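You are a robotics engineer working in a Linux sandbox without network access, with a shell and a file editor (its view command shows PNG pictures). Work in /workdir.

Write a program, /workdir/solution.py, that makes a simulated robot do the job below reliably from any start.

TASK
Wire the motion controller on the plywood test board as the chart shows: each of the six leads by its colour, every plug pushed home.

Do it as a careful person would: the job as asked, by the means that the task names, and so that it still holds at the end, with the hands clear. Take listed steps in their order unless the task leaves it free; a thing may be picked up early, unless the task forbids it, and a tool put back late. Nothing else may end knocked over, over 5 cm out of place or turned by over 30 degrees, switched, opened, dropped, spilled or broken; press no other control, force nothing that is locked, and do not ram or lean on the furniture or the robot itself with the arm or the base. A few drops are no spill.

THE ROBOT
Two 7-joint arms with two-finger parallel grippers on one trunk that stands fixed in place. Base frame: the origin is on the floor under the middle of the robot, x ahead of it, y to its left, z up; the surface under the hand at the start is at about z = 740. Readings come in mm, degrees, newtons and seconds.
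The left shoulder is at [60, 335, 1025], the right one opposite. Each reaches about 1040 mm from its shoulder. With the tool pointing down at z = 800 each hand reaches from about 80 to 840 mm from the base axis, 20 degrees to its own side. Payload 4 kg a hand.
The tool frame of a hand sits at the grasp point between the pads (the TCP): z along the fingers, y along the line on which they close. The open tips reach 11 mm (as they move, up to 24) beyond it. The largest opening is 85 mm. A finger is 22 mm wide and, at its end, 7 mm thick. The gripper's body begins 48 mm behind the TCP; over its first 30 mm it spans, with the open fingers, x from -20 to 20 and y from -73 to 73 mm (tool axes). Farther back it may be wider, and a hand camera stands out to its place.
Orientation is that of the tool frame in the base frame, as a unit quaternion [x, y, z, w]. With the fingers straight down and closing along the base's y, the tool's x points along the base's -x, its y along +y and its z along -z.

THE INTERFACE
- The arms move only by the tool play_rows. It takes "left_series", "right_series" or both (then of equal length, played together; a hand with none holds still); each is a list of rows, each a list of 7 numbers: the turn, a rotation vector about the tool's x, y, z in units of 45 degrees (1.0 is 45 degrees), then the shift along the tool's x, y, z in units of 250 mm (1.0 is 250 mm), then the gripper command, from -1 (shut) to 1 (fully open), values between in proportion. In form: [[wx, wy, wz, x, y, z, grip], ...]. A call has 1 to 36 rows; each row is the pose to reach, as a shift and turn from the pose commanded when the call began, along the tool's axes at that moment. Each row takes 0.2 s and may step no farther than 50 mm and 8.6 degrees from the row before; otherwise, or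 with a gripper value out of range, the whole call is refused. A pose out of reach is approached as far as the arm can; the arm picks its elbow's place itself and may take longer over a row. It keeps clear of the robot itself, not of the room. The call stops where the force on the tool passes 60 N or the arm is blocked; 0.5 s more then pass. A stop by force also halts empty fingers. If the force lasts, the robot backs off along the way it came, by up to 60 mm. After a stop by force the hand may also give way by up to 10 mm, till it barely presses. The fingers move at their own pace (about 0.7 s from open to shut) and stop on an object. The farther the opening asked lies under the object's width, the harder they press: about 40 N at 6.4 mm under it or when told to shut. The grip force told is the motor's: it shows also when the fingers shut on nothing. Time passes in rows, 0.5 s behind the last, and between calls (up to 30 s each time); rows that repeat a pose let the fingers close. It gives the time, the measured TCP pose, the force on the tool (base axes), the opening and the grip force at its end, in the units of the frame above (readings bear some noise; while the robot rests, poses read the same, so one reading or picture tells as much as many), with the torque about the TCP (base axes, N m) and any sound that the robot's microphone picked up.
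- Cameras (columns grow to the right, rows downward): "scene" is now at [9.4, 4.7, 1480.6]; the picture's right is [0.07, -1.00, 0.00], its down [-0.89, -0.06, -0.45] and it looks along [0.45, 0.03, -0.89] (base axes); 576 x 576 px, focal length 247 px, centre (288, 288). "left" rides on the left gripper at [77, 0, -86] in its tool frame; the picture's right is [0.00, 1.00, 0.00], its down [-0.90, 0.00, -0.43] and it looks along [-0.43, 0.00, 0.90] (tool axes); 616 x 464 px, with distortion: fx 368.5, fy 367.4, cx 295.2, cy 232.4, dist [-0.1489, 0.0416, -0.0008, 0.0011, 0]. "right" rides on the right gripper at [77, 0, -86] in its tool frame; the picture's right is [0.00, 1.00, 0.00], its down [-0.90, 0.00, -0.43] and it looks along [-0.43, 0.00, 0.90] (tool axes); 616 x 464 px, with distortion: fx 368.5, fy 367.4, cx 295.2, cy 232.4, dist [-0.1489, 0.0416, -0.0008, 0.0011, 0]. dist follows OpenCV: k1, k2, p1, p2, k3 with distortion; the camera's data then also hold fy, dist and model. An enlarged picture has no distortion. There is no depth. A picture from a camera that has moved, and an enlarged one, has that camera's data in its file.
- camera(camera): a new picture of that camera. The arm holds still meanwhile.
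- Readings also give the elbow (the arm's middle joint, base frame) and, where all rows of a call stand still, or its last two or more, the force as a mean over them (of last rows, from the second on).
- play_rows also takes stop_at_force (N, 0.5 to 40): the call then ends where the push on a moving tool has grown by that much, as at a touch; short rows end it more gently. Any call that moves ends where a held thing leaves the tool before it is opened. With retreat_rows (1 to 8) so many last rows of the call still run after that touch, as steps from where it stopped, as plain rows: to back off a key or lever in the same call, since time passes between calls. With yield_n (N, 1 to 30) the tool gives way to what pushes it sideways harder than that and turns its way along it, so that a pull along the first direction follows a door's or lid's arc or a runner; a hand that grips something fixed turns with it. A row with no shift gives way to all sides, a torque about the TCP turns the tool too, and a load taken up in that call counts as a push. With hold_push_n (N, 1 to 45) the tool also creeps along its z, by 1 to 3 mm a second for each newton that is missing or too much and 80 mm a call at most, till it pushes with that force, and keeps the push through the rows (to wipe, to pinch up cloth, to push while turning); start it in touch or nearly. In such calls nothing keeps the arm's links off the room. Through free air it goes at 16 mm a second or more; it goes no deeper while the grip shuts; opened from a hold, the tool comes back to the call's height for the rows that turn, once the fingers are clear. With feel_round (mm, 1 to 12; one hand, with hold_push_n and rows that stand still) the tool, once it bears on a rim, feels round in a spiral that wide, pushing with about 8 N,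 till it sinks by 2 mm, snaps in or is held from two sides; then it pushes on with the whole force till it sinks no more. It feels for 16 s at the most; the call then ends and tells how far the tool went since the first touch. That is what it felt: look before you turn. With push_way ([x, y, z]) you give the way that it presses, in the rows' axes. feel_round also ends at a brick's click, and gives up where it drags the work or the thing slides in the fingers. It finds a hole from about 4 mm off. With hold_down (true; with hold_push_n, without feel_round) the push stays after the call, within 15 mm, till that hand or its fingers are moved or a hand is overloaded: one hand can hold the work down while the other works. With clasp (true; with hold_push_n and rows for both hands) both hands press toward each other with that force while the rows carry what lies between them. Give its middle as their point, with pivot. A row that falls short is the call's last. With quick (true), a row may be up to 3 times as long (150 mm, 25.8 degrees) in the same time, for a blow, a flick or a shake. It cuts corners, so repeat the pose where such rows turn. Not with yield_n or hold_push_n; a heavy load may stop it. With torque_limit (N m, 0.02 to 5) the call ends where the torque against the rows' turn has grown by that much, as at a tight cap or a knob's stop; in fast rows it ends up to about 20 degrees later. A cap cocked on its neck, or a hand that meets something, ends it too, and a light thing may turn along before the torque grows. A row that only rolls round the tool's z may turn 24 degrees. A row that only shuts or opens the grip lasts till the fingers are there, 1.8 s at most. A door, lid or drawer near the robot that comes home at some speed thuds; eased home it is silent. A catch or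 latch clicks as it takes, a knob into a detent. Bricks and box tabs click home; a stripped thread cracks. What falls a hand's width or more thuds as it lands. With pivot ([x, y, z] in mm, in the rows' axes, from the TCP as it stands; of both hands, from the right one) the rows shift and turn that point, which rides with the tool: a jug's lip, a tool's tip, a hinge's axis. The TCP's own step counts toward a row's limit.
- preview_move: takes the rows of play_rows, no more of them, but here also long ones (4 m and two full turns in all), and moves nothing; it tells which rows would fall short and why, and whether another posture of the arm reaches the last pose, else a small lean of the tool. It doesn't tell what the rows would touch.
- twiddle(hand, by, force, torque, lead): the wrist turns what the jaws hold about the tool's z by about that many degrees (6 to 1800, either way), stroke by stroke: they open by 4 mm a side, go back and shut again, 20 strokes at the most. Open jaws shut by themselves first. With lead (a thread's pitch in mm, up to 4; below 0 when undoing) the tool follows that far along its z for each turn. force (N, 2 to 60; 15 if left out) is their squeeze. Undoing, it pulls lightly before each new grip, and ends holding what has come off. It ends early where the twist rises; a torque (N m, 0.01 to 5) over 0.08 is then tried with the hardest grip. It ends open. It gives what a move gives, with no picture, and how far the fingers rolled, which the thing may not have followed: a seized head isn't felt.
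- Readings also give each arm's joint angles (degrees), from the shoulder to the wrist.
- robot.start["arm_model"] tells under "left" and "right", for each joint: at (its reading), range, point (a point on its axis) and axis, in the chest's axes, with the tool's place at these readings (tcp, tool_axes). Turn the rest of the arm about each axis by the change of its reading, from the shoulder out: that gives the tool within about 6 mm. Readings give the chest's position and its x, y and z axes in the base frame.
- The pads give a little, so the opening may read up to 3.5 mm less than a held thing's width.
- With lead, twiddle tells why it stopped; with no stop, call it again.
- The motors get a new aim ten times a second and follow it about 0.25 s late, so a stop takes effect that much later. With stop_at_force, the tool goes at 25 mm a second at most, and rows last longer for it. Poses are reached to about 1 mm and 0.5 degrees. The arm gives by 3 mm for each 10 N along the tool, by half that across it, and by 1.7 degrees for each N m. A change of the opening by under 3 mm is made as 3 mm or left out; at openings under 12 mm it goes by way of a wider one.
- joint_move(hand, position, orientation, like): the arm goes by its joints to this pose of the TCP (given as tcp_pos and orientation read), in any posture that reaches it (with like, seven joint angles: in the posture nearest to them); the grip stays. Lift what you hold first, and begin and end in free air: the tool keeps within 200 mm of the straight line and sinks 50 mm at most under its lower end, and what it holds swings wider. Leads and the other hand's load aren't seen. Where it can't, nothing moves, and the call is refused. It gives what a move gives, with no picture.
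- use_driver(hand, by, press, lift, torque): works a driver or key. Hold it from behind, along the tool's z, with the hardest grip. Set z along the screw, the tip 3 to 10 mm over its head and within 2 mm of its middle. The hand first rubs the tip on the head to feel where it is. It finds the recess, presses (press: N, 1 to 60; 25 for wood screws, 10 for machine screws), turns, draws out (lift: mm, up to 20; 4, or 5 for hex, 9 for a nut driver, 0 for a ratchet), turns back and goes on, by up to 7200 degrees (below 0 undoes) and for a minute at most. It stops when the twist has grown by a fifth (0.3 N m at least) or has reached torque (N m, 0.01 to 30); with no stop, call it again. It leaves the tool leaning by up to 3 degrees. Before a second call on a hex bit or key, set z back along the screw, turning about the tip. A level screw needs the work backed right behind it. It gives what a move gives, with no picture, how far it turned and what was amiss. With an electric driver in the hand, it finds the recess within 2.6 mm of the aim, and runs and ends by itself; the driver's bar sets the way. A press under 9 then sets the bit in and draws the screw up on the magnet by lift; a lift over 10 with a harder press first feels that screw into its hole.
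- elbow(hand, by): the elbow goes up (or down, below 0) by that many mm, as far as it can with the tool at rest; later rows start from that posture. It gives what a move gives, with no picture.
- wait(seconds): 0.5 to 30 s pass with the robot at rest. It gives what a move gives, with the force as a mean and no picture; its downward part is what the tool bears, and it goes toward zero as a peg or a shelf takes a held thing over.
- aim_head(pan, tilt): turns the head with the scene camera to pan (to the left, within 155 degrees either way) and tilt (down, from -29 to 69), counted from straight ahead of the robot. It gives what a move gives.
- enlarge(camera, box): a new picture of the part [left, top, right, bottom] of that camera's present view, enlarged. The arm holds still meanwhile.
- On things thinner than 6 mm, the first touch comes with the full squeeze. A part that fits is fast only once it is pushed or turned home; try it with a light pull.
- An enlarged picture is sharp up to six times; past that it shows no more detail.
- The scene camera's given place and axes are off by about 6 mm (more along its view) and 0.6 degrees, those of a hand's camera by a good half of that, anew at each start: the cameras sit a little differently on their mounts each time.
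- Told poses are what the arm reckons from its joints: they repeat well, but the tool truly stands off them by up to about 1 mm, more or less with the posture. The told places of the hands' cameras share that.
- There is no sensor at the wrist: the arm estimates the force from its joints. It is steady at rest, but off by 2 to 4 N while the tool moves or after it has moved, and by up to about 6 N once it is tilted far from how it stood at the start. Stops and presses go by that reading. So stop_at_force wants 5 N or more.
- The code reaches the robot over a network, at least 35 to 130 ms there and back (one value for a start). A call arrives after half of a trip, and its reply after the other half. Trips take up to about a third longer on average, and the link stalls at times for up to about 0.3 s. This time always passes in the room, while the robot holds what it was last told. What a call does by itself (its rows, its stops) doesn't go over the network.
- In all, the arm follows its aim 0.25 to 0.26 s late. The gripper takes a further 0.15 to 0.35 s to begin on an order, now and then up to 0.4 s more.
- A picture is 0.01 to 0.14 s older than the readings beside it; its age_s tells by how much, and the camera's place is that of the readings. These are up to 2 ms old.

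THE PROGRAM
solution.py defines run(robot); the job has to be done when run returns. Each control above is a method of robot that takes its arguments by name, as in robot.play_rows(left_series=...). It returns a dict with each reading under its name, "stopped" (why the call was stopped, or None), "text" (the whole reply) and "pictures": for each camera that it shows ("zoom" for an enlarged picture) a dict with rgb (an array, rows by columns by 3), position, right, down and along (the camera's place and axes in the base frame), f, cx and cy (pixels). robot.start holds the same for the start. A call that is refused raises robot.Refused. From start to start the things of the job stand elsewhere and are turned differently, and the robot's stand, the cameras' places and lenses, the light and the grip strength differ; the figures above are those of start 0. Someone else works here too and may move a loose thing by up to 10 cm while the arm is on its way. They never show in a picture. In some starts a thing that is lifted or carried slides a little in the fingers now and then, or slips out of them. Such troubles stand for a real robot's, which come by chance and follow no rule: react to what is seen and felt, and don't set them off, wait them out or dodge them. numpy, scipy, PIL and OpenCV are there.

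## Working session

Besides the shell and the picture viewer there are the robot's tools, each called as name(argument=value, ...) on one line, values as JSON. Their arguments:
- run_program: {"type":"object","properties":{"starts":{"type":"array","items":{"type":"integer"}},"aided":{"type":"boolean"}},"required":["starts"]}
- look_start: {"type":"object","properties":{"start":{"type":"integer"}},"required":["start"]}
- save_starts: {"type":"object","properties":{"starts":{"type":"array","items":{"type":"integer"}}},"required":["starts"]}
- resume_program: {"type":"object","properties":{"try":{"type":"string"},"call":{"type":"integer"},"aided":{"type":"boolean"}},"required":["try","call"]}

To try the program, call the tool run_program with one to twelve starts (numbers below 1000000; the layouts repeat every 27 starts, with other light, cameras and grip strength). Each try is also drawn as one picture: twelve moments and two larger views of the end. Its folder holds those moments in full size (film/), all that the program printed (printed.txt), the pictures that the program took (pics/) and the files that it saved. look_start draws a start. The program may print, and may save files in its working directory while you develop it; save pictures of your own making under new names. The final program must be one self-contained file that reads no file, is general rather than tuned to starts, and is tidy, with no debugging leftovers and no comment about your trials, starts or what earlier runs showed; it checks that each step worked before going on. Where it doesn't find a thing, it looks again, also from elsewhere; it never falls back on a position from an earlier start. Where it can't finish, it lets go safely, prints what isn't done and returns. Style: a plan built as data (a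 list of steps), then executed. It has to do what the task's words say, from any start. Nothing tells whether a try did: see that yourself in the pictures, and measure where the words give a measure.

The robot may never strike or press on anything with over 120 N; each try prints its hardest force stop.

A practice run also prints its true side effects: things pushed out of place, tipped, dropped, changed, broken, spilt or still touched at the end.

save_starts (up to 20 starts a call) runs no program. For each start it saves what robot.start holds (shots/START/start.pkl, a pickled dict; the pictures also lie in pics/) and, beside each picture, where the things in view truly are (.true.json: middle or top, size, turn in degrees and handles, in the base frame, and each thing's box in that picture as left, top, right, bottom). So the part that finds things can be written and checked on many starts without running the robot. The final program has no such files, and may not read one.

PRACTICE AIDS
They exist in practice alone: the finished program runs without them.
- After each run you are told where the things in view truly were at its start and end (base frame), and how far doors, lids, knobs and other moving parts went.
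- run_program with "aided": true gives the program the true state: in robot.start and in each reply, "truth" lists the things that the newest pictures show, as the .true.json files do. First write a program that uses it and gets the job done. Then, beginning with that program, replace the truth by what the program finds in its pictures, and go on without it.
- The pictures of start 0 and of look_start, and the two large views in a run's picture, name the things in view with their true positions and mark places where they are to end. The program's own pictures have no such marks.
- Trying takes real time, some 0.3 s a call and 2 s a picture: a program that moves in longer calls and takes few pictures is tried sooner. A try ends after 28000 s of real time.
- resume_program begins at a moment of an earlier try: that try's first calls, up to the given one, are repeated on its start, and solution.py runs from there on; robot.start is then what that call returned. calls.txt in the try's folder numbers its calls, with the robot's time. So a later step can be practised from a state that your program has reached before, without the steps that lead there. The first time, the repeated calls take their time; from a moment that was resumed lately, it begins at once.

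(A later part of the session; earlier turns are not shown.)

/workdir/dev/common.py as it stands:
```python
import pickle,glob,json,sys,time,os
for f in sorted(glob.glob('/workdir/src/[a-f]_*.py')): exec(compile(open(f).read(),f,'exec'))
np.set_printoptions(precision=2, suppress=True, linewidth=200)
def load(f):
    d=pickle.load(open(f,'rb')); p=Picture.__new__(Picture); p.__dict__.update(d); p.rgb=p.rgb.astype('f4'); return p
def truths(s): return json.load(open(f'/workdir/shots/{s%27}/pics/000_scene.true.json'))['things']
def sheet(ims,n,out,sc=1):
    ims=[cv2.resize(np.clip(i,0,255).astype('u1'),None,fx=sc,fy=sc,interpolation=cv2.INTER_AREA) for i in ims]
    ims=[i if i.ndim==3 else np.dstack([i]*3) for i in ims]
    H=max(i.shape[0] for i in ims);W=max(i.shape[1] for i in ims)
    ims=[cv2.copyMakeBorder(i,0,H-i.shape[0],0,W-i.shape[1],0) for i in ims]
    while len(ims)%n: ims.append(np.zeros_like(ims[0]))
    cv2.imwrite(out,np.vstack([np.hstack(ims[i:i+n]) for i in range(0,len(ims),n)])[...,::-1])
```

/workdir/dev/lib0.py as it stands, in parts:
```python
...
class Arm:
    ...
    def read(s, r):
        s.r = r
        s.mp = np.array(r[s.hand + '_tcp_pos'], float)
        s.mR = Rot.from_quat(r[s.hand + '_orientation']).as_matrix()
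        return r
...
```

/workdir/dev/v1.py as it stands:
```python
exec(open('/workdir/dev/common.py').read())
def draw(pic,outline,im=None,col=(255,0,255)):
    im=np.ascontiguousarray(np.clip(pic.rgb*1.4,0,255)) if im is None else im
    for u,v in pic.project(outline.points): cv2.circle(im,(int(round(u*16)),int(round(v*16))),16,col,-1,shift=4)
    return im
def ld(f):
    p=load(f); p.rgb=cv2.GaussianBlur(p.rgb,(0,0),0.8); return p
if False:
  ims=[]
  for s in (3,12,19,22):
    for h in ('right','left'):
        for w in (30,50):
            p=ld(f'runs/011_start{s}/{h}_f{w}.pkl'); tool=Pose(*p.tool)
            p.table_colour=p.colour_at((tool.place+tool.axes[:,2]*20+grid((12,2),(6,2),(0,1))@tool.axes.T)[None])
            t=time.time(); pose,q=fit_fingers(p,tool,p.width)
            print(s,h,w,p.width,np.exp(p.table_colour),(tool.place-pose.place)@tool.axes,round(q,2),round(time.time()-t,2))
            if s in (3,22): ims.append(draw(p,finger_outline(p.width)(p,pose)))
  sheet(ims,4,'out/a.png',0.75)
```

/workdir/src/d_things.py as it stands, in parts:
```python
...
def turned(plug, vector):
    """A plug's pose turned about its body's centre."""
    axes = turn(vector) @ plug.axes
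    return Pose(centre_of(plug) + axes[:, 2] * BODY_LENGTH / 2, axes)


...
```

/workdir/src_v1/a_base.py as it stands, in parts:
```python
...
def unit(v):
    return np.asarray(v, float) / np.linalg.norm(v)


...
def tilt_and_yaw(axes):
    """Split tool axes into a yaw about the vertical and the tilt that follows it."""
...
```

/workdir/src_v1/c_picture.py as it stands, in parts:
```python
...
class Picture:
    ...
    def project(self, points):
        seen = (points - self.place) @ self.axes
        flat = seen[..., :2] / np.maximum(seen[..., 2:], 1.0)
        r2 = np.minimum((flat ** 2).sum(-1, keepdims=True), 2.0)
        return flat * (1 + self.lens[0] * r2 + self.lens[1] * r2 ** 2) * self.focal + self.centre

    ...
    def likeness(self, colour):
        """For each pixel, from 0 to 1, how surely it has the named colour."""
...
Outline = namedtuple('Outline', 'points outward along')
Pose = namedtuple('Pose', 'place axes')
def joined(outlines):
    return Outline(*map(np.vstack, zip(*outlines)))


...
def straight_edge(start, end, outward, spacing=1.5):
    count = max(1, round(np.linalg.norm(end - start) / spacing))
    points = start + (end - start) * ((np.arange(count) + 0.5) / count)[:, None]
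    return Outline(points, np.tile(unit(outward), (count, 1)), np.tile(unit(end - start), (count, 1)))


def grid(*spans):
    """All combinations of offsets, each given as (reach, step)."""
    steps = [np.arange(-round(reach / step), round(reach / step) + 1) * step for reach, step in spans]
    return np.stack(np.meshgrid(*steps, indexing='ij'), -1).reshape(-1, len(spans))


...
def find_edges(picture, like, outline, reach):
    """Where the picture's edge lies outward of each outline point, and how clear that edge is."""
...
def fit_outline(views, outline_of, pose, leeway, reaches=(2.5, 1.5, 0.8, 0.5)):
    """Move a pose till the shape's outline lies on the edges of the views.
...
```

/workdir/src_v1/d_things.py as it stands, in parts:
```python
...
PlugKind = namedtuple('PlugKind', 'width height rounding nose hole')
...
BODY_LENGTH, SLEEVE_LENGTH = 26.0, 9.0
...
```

View /workdir/out/a.png

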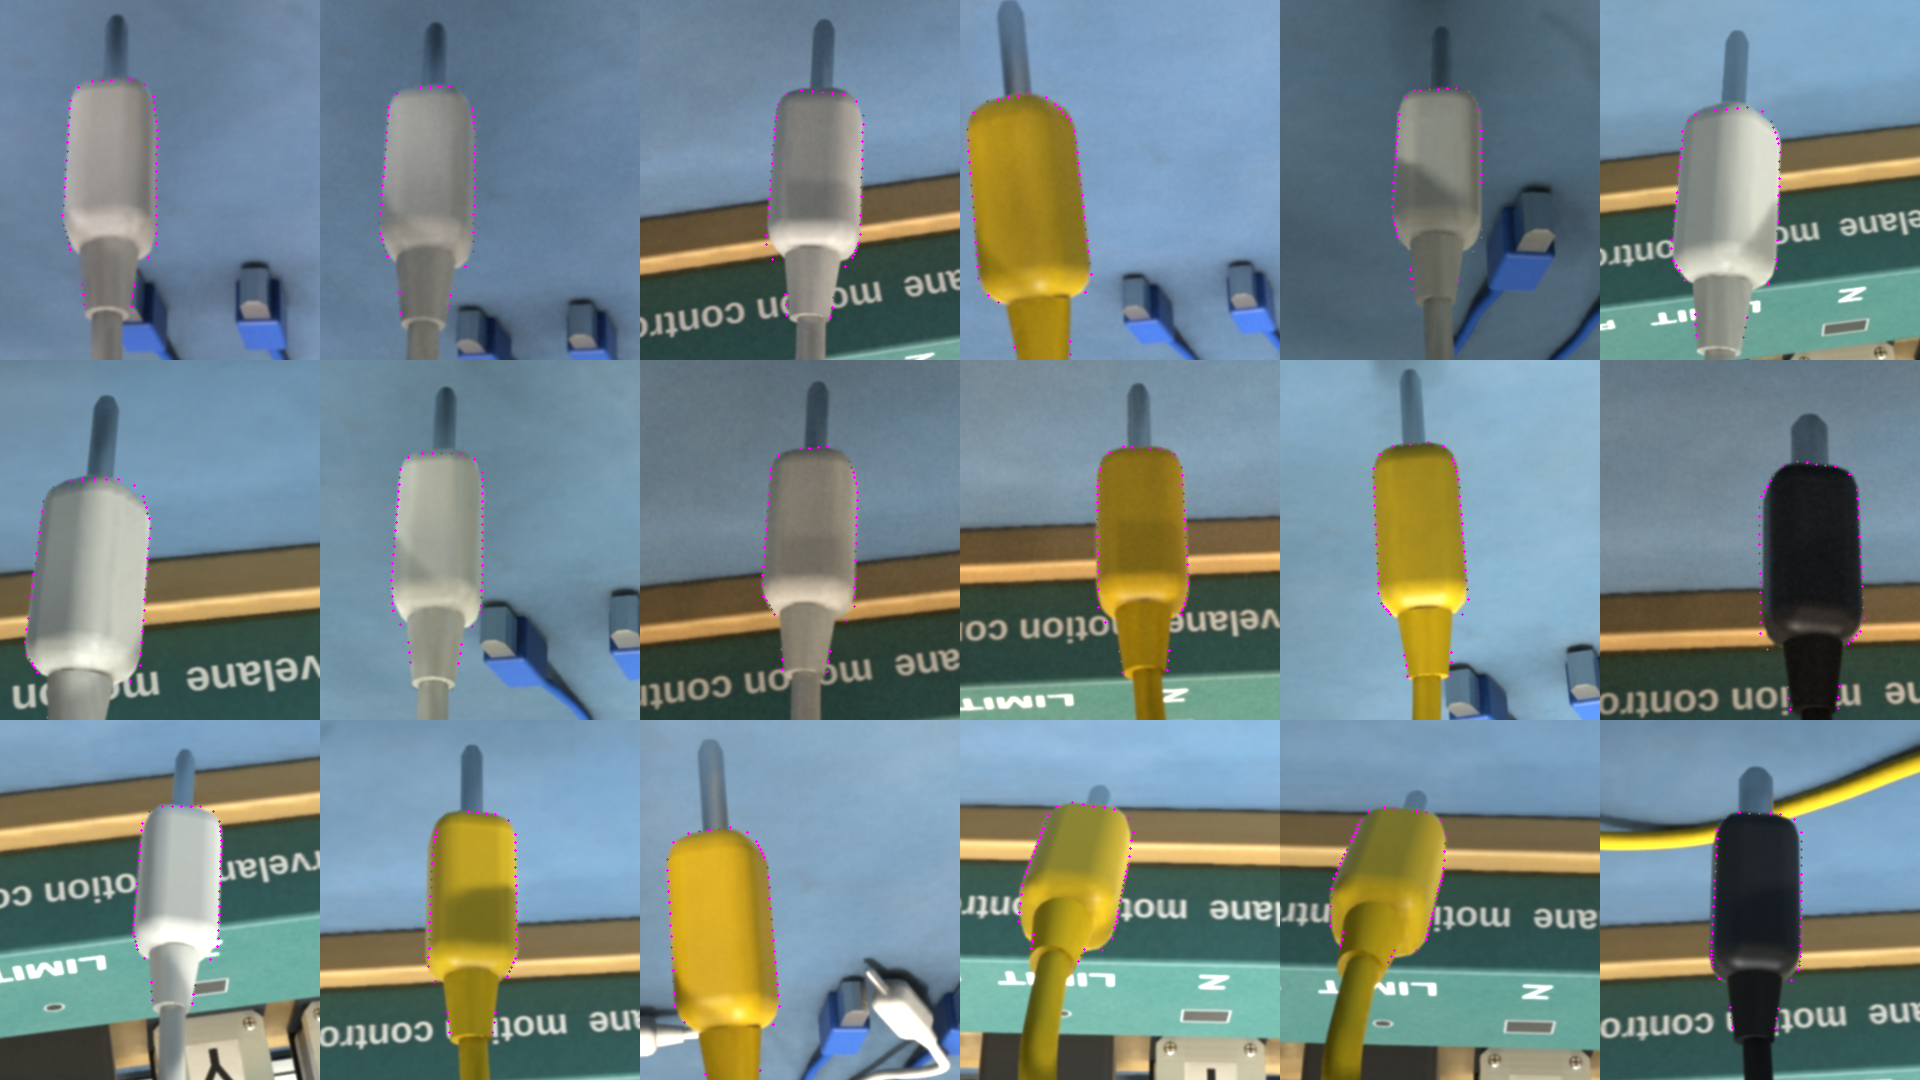

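```bash
cd /workdir; cat > dev/x4.py <<'E'
exec(open('/workdir/dev/v1.py').read())
from scipy.optimize import minimize
data=[]
for r,pics,colour,kind,plug,q,t in pickle.load(open('out/hang.pkl','rb')):
    kind=PlugKind(*kind)
    if (kind.width>13.5)!=(sys.argv[1]=='b') or not t: continue
    ps=[ld(glob.glob(f"{r}/p{n:03d}_*.pkl")[0]) for n in pics]
    plug=Pose(*plug); roll=(t['yaw']-tilt_and_yaw(plug.axes)[1]+45)%90-45
    data.append(([(p,p.likeness(colour)) for p in ps],kind,turned(plug,-plug.axes[:,2]*roll),t))
def model(kind,P):
    c,e,l,r0,r1,L0,L1,rd,dw=P
    signs = grid(*[(1, 1)] * 3); signs=signs[np.all(signs != 0, axis=1)]
    half=np.array([kind.width+dw, kind.height+dw, BODY_LENGTH+L0]) / 2 - rd
    core=np.vstack([signs*(half-d) for d in ([c,0,l],[0,c,l],[c+e*.6,e,0],[e,c+e*.6,0])])-[0,0,13]
    def outline(picture, pose):
        corners = pose.place + core @ pose.axes.T
        middle, nose = corners.mean(0), pose.axes[:, 2]
        ring = cv2.convexHull(picture.project(corners).astype(np.float32), returnPoints=False)[:, 0]
        edges = []
        for start, end in zip(corners[ring], corners[np.roll(ring, -1)]):
            outward = unit(np.cross(start - picture.place, end - start))
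            outward *= np.sign(outward @ (start - middle))
            edges.append(straight_edge(start + rd * outward, end + rd * outward, outward))
        body = joined(edges)
        side = unit(np.cross(middle - picture.place, nose))
        backward = np.cross(unit(middle - picture.place), side)
        bare = (np.abs((body.points - middle) @ side) > 4.8) | (body.outward @ backward < 0.3)
        end = pose.place - nose * (BODY_LENGTH + SLEEVE_LENGTH)
        sleeve = [straight_edge(end + s * r0, end + s * r1 + nose * 4.5, s) for s in (side, -side)]
        return joined([Outline(*(part[bare] for part in body)), *sleeve])
    return outline
def cost(P,verbose=False):
    tot=[];te=[];qs=[];ye=[]
    for views,kind,plug,t in data:
        o=model(kind,P); pose,q=fit_outline(views,o,plug,[9,9,9,15,15,15],(1.2,0.8,0.5)); c=[]
        for p,like in views:
            off,cl,px=find_edges(p,like,o(p,pose),0.8); c.append(np.mean(np.where(cl>.3,off**2/(off**2+.3**2),1)))
        tot.append(np.mean(c)); te.append(np.linalg.norm(tilt_and_yaw(pose.axes)[0])-t['tilt']); qs.append(q); ye.append((t['yaw']-tilt_and_yaw(pose.axes)[1]+45)%90-45)
    if verbose: print(np.round(P,2),'cost %.3f'%np.mean(tot),'\n tilt err',np.round(te),'\n yaw',np.round(ye),'\n q',np.round(qs,2),flush=True)
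    return np.mean(tot)
P=np.array([2,1,1.5,2.7,3.3,0,0,.8,0.] if sys.argv[1]=='r' else [.5,.3,.3,2.7,3.3,0,0,.6,0.]); best=cost(P,True)
for step in (.5,.25,.12):
  for _ in range(2):
    for i in (0,1,2,3,4,5,7,8):
        for s in (step,-step):
            Q=P.copy(); Q[i]+=s
            if min(Q[[0,1,2,7]])<0.01: continue
            c=cost(Q)
            if c<best: best,P=c,Q; break
  cost(P,True)
E
python3 dev/x4.py r > out/r.txt & python3 dev/x4.py b > out/b.txt; wait; cat out/r.txt out/b.txt
```

```text
[2.  1.  1.5 2.7 3.3 0.  0.  0.8 0. ] cost 0.395 
 tilt err [ 2.  4. -0. -3.  7.  4.  3.  7. -1.  0.  0. -0.  0. -3.  2.  3.  2.  5. -0. -1.] 
 yaw [ 1.  2.  4.  8. -2. -6. -7.  4. -4. -1. -6. -3. -2.  6.  5.  4.  4.  6. 10.  7.] 
 q [0.69 0.73 0.73 0.66 0.89 0.51 0.7  0.71 0.83 0.76 0.73 0.73 0.77 0.65 0.53 0.57 0.75 0.62 0.8  0.79]
[ 2.   1.5  2.   2.7  3.3 -0.5  0.   1.3  0. ] cost 0.291 
 tilt err [-0. -0. -0. -2.  1. -0. -0. -0.  0. -0.  1. -0.  1.  2. -0. -1. -1.  4.  0. -0.] 
 yaw [ 0.  2.  3.  4. -4.  6.  3.  3. -8. -5. -7. -2. -1.  6.  4.  3.  3.  6. -0.  0.] 
 q [0.92 0.92 0.85 0.88 0.91 0.64 0.74 0.9  0.9  0.82 0.79 0.82 0.79 0.85 0.69 0.72 0.95 0.66 0.91 0.92]
[ 2.    1.    2.25  2.7   3.3  -0.75  0.    1.3   0.  ] cost 0.283 
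 tilt err [ 0. -1. -0. -1.  1. -1. -0. -0. -0. -1.  1. -0.  1. -1. -0. -1.  0.  0. -0. -0.] 
 yaw [ 1.  2.  3.  4. -5.  6.  3.  3. -9. -7. -7. -2. -1.  4.  3.  3.  3.  5. -0. -0.] 
 q [0.89 0.91 0.85 0.84 0.85 0.74 0.77 0.93 0.87 0.84 0.8  0.85 0.76 0.88 0.69 0.71 0.94 0.76 0.95 0.94]
[ 2.    1.    2.13  2.7   3.3  -0.75  0.    1.3   0.  ] cost 0.279 
 tilt err [ 1.  0. -0. -2.  1. -1. -1. -1. -0. -1.  1. -0.  1. -1. -0. -1.  1. -0. -0. -1.] 
 yaw [ 0.  2.  3.  4. -5.  5.  2.  3. -9. -7. -7. -2. -1.  4.  3.  3.  2.  5. -0. -1.] 
 q [0.91 0.89 0.84 0.83 0.82 0.7  0.73 0.92 0.87 0.87 0.81 0.85 0.84 0.89 0.7  0.73 0.93 0.75 0.95 0.95]
[0.5 0.3 0.3 2.7 3.3 0.  0.  0.6 0. ] cost 0.282 
 tilt err [-0.  4.  2.  0.  2.  0.  1. -0.  1. -0.  0.  1.  1.  1.] 
 yaw [-0. -0. -1. -2. -0.  1. -1.  1. -0.  1. -0. -2. -0. -0.] 
 q [0.58 0.96 0.74 0.93 0.68 0.94 0.99 0.92 0.97 0.94 0.86 0.9  0.94 0.81]
[1.  1.3 0.8 2.7 3.3 0.5 0.  0.6 0. ] cost 0.220 
 tilt err [ 3. -2.  2.  0. -1. -1. -0. -0. -0. -0.  1.  4. -1.  1.] 
 yaw [-7. -0.  7. -0. -2.  1.  0. -0.  1.  0. -0. -2.  1. -1.] 
 q [0.62 0.98 0.87 0.98 0.79 0.93 0.98 0.97 0.89 0.97 0.89 0.94 0.98 0.84]
[0.75 1.8  0.8  2.7  3.3  0.5  0.   0.6  0.  ] cost 0.204 
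 tilt err [ 3. -1.  2.  0. -1. -1. -1. -0. -0. -0.  0.  3. -1.  1.] 
 yaw [-8. -1.  6. -1. -1.  1. -0.  0.  1.  1. -0. -2.  0. -1.] 
 q [0.66 0.99 0.89 0.99 0.79 0.95 0.97 0.97 0.95 0.96 0.86 0.92 0.99 0.83]
[ 0.75  1.68  0.8   2.82  3.3   0.62  0.    0.6  -0.12] cost 0.192 
 tilt err [-0. -1.  2.  0. -1. -1. -0. -0.  0. -0.  1.  4. -1.  1.] 
 yaw [-8.  0.  7. -0. -1.  1.  0. -0.  1. -0.  0. -1.  1. -1.] 
 q [0.55 1.   0.87 1.   0.83 0.95 0.98 0.99 0.92 0.97 0.89 0.92 1.   0.85]
```

```bash
cd /workdir; cat > dev/x5.py <<'E'
import pickle,glob,numpy as np
for r in sorted(glob.glob('runs/014_*')):
    out=[];last=None
    for f in sorted(glob.glob(f'{r}/f*_plug.pkl')):
        d=pickle.load(open(f,'rb')); n=d['pics'][-1]; fn=glob.glob(f"{r}/p{n:03d}_*.pkl")[0]; p=pickle.load(open(fn,'rb'))
        ts=[t['centre'] for t in p['truth'] if t['name']==d['colour']+' plug' and t['centre'][2]<900]
        if not ts: continue
        if len(d['pics'])==1 and d['args'][0][0][0]>50: out.append([f"{n}{d['colour'][0]}{fn[-9:-4].strip('_')[0].upper()}",np.array(ts[0]),0,0])
        elif out: out[-1][2]=max(out[-1][2],np.linalg.norm(ts[0]-out[-1][1])); out[-1][3]+=1
    print(r,' '.join(f'{a}:{c:.0f}' for a,b,c,k in out if k))
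E
python3 dev/x5.py; grep -n "stops so far" runs/014_start3/log.txt | head -3 | cut -c1-400; grep -n "SETBACK" runs/014_start{3,5,9,19,22}/log.txt | grep -v "fell short" | cut -c1-170 | head -70
```

```text
runs/014_start12 8wL:0 14wR:18
runs/014_start19 8wL:0 13wR:0 31yR:6 37yL:0 39yL:0 41yL:0 43yL:0
runs/014_start22 8wL:1 14wR:0 16wR:0 18wR:0 22wR:17 29wR:49 45gR:0 51gL:0 66rL:0 68rL:0
runs/014_start3 8wL:1 13wR:0 26yR:37 28yR:19 30yR:0 35yL:0 37yL:0 80gR:17 82gR:0 88gL:0 130rL:0 136rR:0 150bL:7 152bL:0 157bR:0
runs/014_start5 8wL:2 22wR:0 45yR:0 51yL:0 53yL:0 55yL:0 57yL:0 74yR:0 79yR:0 84yR:0 86yR:0 136gR:35 138gR:0 144gL:0 215bL:0 221bR:0
runs/014_start9 8wL:0 14wR:31 16wR:86 18wR:92 20wR:39 38yR:0 43yL:0 46yL:0 49yL:0 52yL:0 55yL:0 58yL:0 60yL:0 63yL:0 66yL:0 69yL:0 72yL:0 75yL:0 78yL:0
118: 369.0       ! play_rows {} ['stops so far: 1', 'stopped in row 6 (right hand): the arm was blocked; the commanded pose is now the measured one']
124: 370.8       ! play_rows {} ['stops so far: 1']
125: 374.2       ! play_rows {} ['stops so far: 1']
runs/014_start3/log.txt:119: 369.0   SETBACK in carry stopped in row 6 (right hand): the arm was blocked; the commanded pose is now the measured one
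runs/014_start3/log.txt:145: 383.2   SETBACK in hand_over stopped in row 2 (right hand): the held thing left the tool; the commanded pose is now the measured one
runs/014_start3/log.txt:146: 383.2   SETBACK in give_up stopped in row 2 (right hand): the held thing left the tool; the commanded pose is now the measured one
runs/014_start3/log.txt:148: 383.2   SETBACK in recover the lead has slipped from the right hand
runs/014_start3/log.txt:228: 518.9   SETBACK in reach_for_hanging the black plug does not hang where it should
runs/014_start3/log.txt:275: 600.9   SETBACK in reach_for_hanging the black plug does not hang where it should
runs/014_start3/log.txt:316: 655.6   SETBACK in reach_for_hanging the black plug does not hang where it should
runs/014_start3/log.txt:356: 719.2   SETBACK in reach_for_hanging the black plug does not hang where it should
runs/014_start3/log.txt:396: 782.4   SETBACK in reach_for_hanging the black plug does not hang where it should
runs/014_start3/log.txt:437: 837.5   SETBACK in reach_for_hanging the black plug does not hang where it should
runs/014_start3/log.txt:477: 901.0   SETBACK in reach_for_hanging the black plug does not hang where it should
runs/014_start3/log.txt:622:1138.4   SETBACK in plug_in the green plug does not go into Y MOTOR
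runs/014_start3/log.txt:663:1213.5   SETBACK in reach_for_hanging the green plug does not hang where it should
runs/014_start3/log.txt:710:1298.9   SETBACK in reach_for_hanging the green plug does not hang where it should
runs/014_start3/log.txt:751:1361.2   SETBACK in reach_for_hanging the green plug does not hang where it should
runs/014_start3/log.txt:797:1441.1   SETBACK in reach_for_hanging the green plug does not hang where it should
runs/014_start3/log.txt:815:1455.8   SETBACK in pick_up the fingers closed to 20 mm at the green lead
runs/014_start5/log.txt:34: 227.4   SETBACK in reach_for_hanging the white plug does not hang where it should
runs/014_start5/log.txt:43: 242.6   SETBACK in pick_up the fingers closed to 17 mm at the white lead
runs/014_start5/log.txt:70: 355.2   SETBACK in reach_for_hanging the white plug does not hang where it should
runs/014_start5/log.txt:80: 370.2   SETBACK in pick_up the fingers closed to 17 mm at the white lead
runs/014_start5/log.txt:90: 392.1   SETBACK in pick_up the fingers closed to 17 mm at the white lead
runs/014_start5/log.txt:106: 430.3   SETBACK in pick_up the fingers closed to 17 mm at the white lead
runs/014_start5/log.txt:116: 453.7   SETBACK in pick_up the fingers closed to 18 mm at the white lead
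runs/014_start5/log.txt:151: 647.5   SETBACK in reach_for_hanging the yellow plug does not hang still and square
runs/014_start5/log.txt:167: 731.4   SETBACK in reach_for_hanging the yellow plug does not hang where it should
runs/014_start5/log.txt:184: 827.6   SETBACK in reach_for_hanging the yellow plug does not hang where it should
runs/014_start5/log.txt:200: 907.7   SETBACK in reach_for_hanging the yellow plug does not hang where it should
runs/014_start5/log.txt:217: 992.3   SETBACK in reach_for_hanging the yellow plug does not hang where it should
runs/014_start5/log.txt:234:1078.5   SETBACK in reach_for_hanging the yellow plug does not hang where it should
runs/014_start5/log.txt:253:1184.7   SETBACK in reach_for_hanging the yellow plug does not hang where it should
runs/014_start5/log.txt:287:1375.0   SETBACK in reach_for_hanging the black plug does not hang still and square
runs/014_start5/log.txt:303:1457.8   SETBACK in reach_for_hanging the black plug does not hang where it should
runs/014_start5/log.txt:320:1558.0   SETBACK in reach_for_hanging the black plug does not hang where it should
runs/014_start5/log.txt:336:1624.0   SETBACK in reach_for_hanging the black plug does not hang where it should
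runs/014_start5/log.txt:352:1705.8   SETBACK in reach_for_hanging the black plug does not hang where it should
runs/014_start5/log.txt:371:1841.6   SETBACK in reach_for_hanging the black plug does not hang still and square
runs/014_start5/log.txt:391:1932.2   SETBACK in reach_for_hanging the black plug does not hang where it should
runs/014_start5/log.txt:465:2136.2   SETBACK in pick_up the fingers met something over the red plug
runs/014_start5/log.txt:479:2147.2   SETBACK in find_lead the red lead is not to be seen
runs/014_start5/log.txt:480:2147.2   SETBACK in pick_up the red lead is not to be seen
runs/014_start5/log.txt:494:2153.2   SETBACK in find_lead the red lead is not to be seen
runs/014_start5/log.txt:495:2153.2   SETBACK in pick_up the red lead is not to be seen
runs/014_start5/log.txt:509:2159.1   SETBACK in find_lead the red lead is not to be seen
runs/014_start5/log.txt:510:2159.1   SETBACK in pick_up the red lead is not to be seen
runs/014_start5/log.txt:524:2164.8   SETBACK in find_lead the red lead is not to be seen
runs/014_start5/log.txt:525:2164.8   SETBACK in pick_up the red lead is not to be seen
runs/014_start5/log.txt:539:2170.7   SETBACK in find_lead the red lead is not to be seen
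runs/014_start5/log.txt:540:2170.7   SETBACK in pick_up the red lead is not to be seen
runs/014_start5/log.txt:554:2176.6   SETBACK in find_lead the red lead is not to be seen
runs/014_start5/log.txt:555:2176.6   SETBACK in pick_up the red lead is not to be seen
runs/014_start9/log.txt:38: 241.6   SETBACK in reach_for_hanging the white plug does not hang still and square
runs/014_start9/log.txt:54: 326.5   SETBACK in reach_for_hanging the white plug does not hang where it should
runs/014_start9/log.txt:63: 342.1   SETBACK in pick_up the fingers closed to 18 mm at the white lead
runs/014_start9/log.txt:72: 367.4   SETBACK in pick_up the fingers closed to 18 mm at the white lead
runs/014_start9/log.txt:81: 392.5   SETBACK in pick_up the fingers closed to 18 mm at the white lead
runs/014_start9/log.txt:90: 418.7   SETBACK in pick_up the fingers closed to 18 mm at the white lead
runs/014_start9/log.txt:99: 444.3   SETBACK in pick_up the fingers closed to 18 mm at the white lead
runs/014_start9/log.txt:127: 537.8   SETBACK in take_for_pushing the fingers closed to 18 mm on the yellow plug
runs/014_start9/log.txt:138: 567.9   SETBACK in take_for_pushing the fingers closed to 18 mm on the yellow plug
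runs/014_start9/log.txt:149: 598.0   SETBACK in take_for_pushing the fingers closed to 18 mm on the yellow plug
runs/014_start9/log.txt:160: 628.0   SETBACK in take_for_pushing the fingers closed to 18 mm on the yellow plug
runs/014_start9/log.txt:171: 658.2   SETBACK in take_for_pushing the fingers closed to 18 mm on the yellow plug
runs/014_start9/log.txt:190: 759.8   SETBACK in take_for_pushing the fingers closed to 18 mm on the yellow plug
runs/014_start9/log.txt:210: 859.0   SETBACK in take_for_pushing the fingers closed to 18 mm on the yellow plug
runs/014_start19/log.txt:71: 265.3   SETBACK in reach_for_hanging the yellow plug does not hang where it should
runs/014_start19/log.txt:108: 458.4   SETBACK in reach_for_hanging the yellow plug does not hang still and square
runs/014_start19/log.txt:173: 539.7   SETBACK in reach_for_hanging stopped in row 3 (left hand): the arm was blocked (hand on the other arm); the commanded pose is now th
runs/014_start22/log.txt:36: 203.3   SETBACK in take_for_pushing the fingers closed to 17 mm on the white plug
runs/014_start22/log.txt:49: 291.7   SETBACK in reach_for_hanging the white plug does not hang where it should
```

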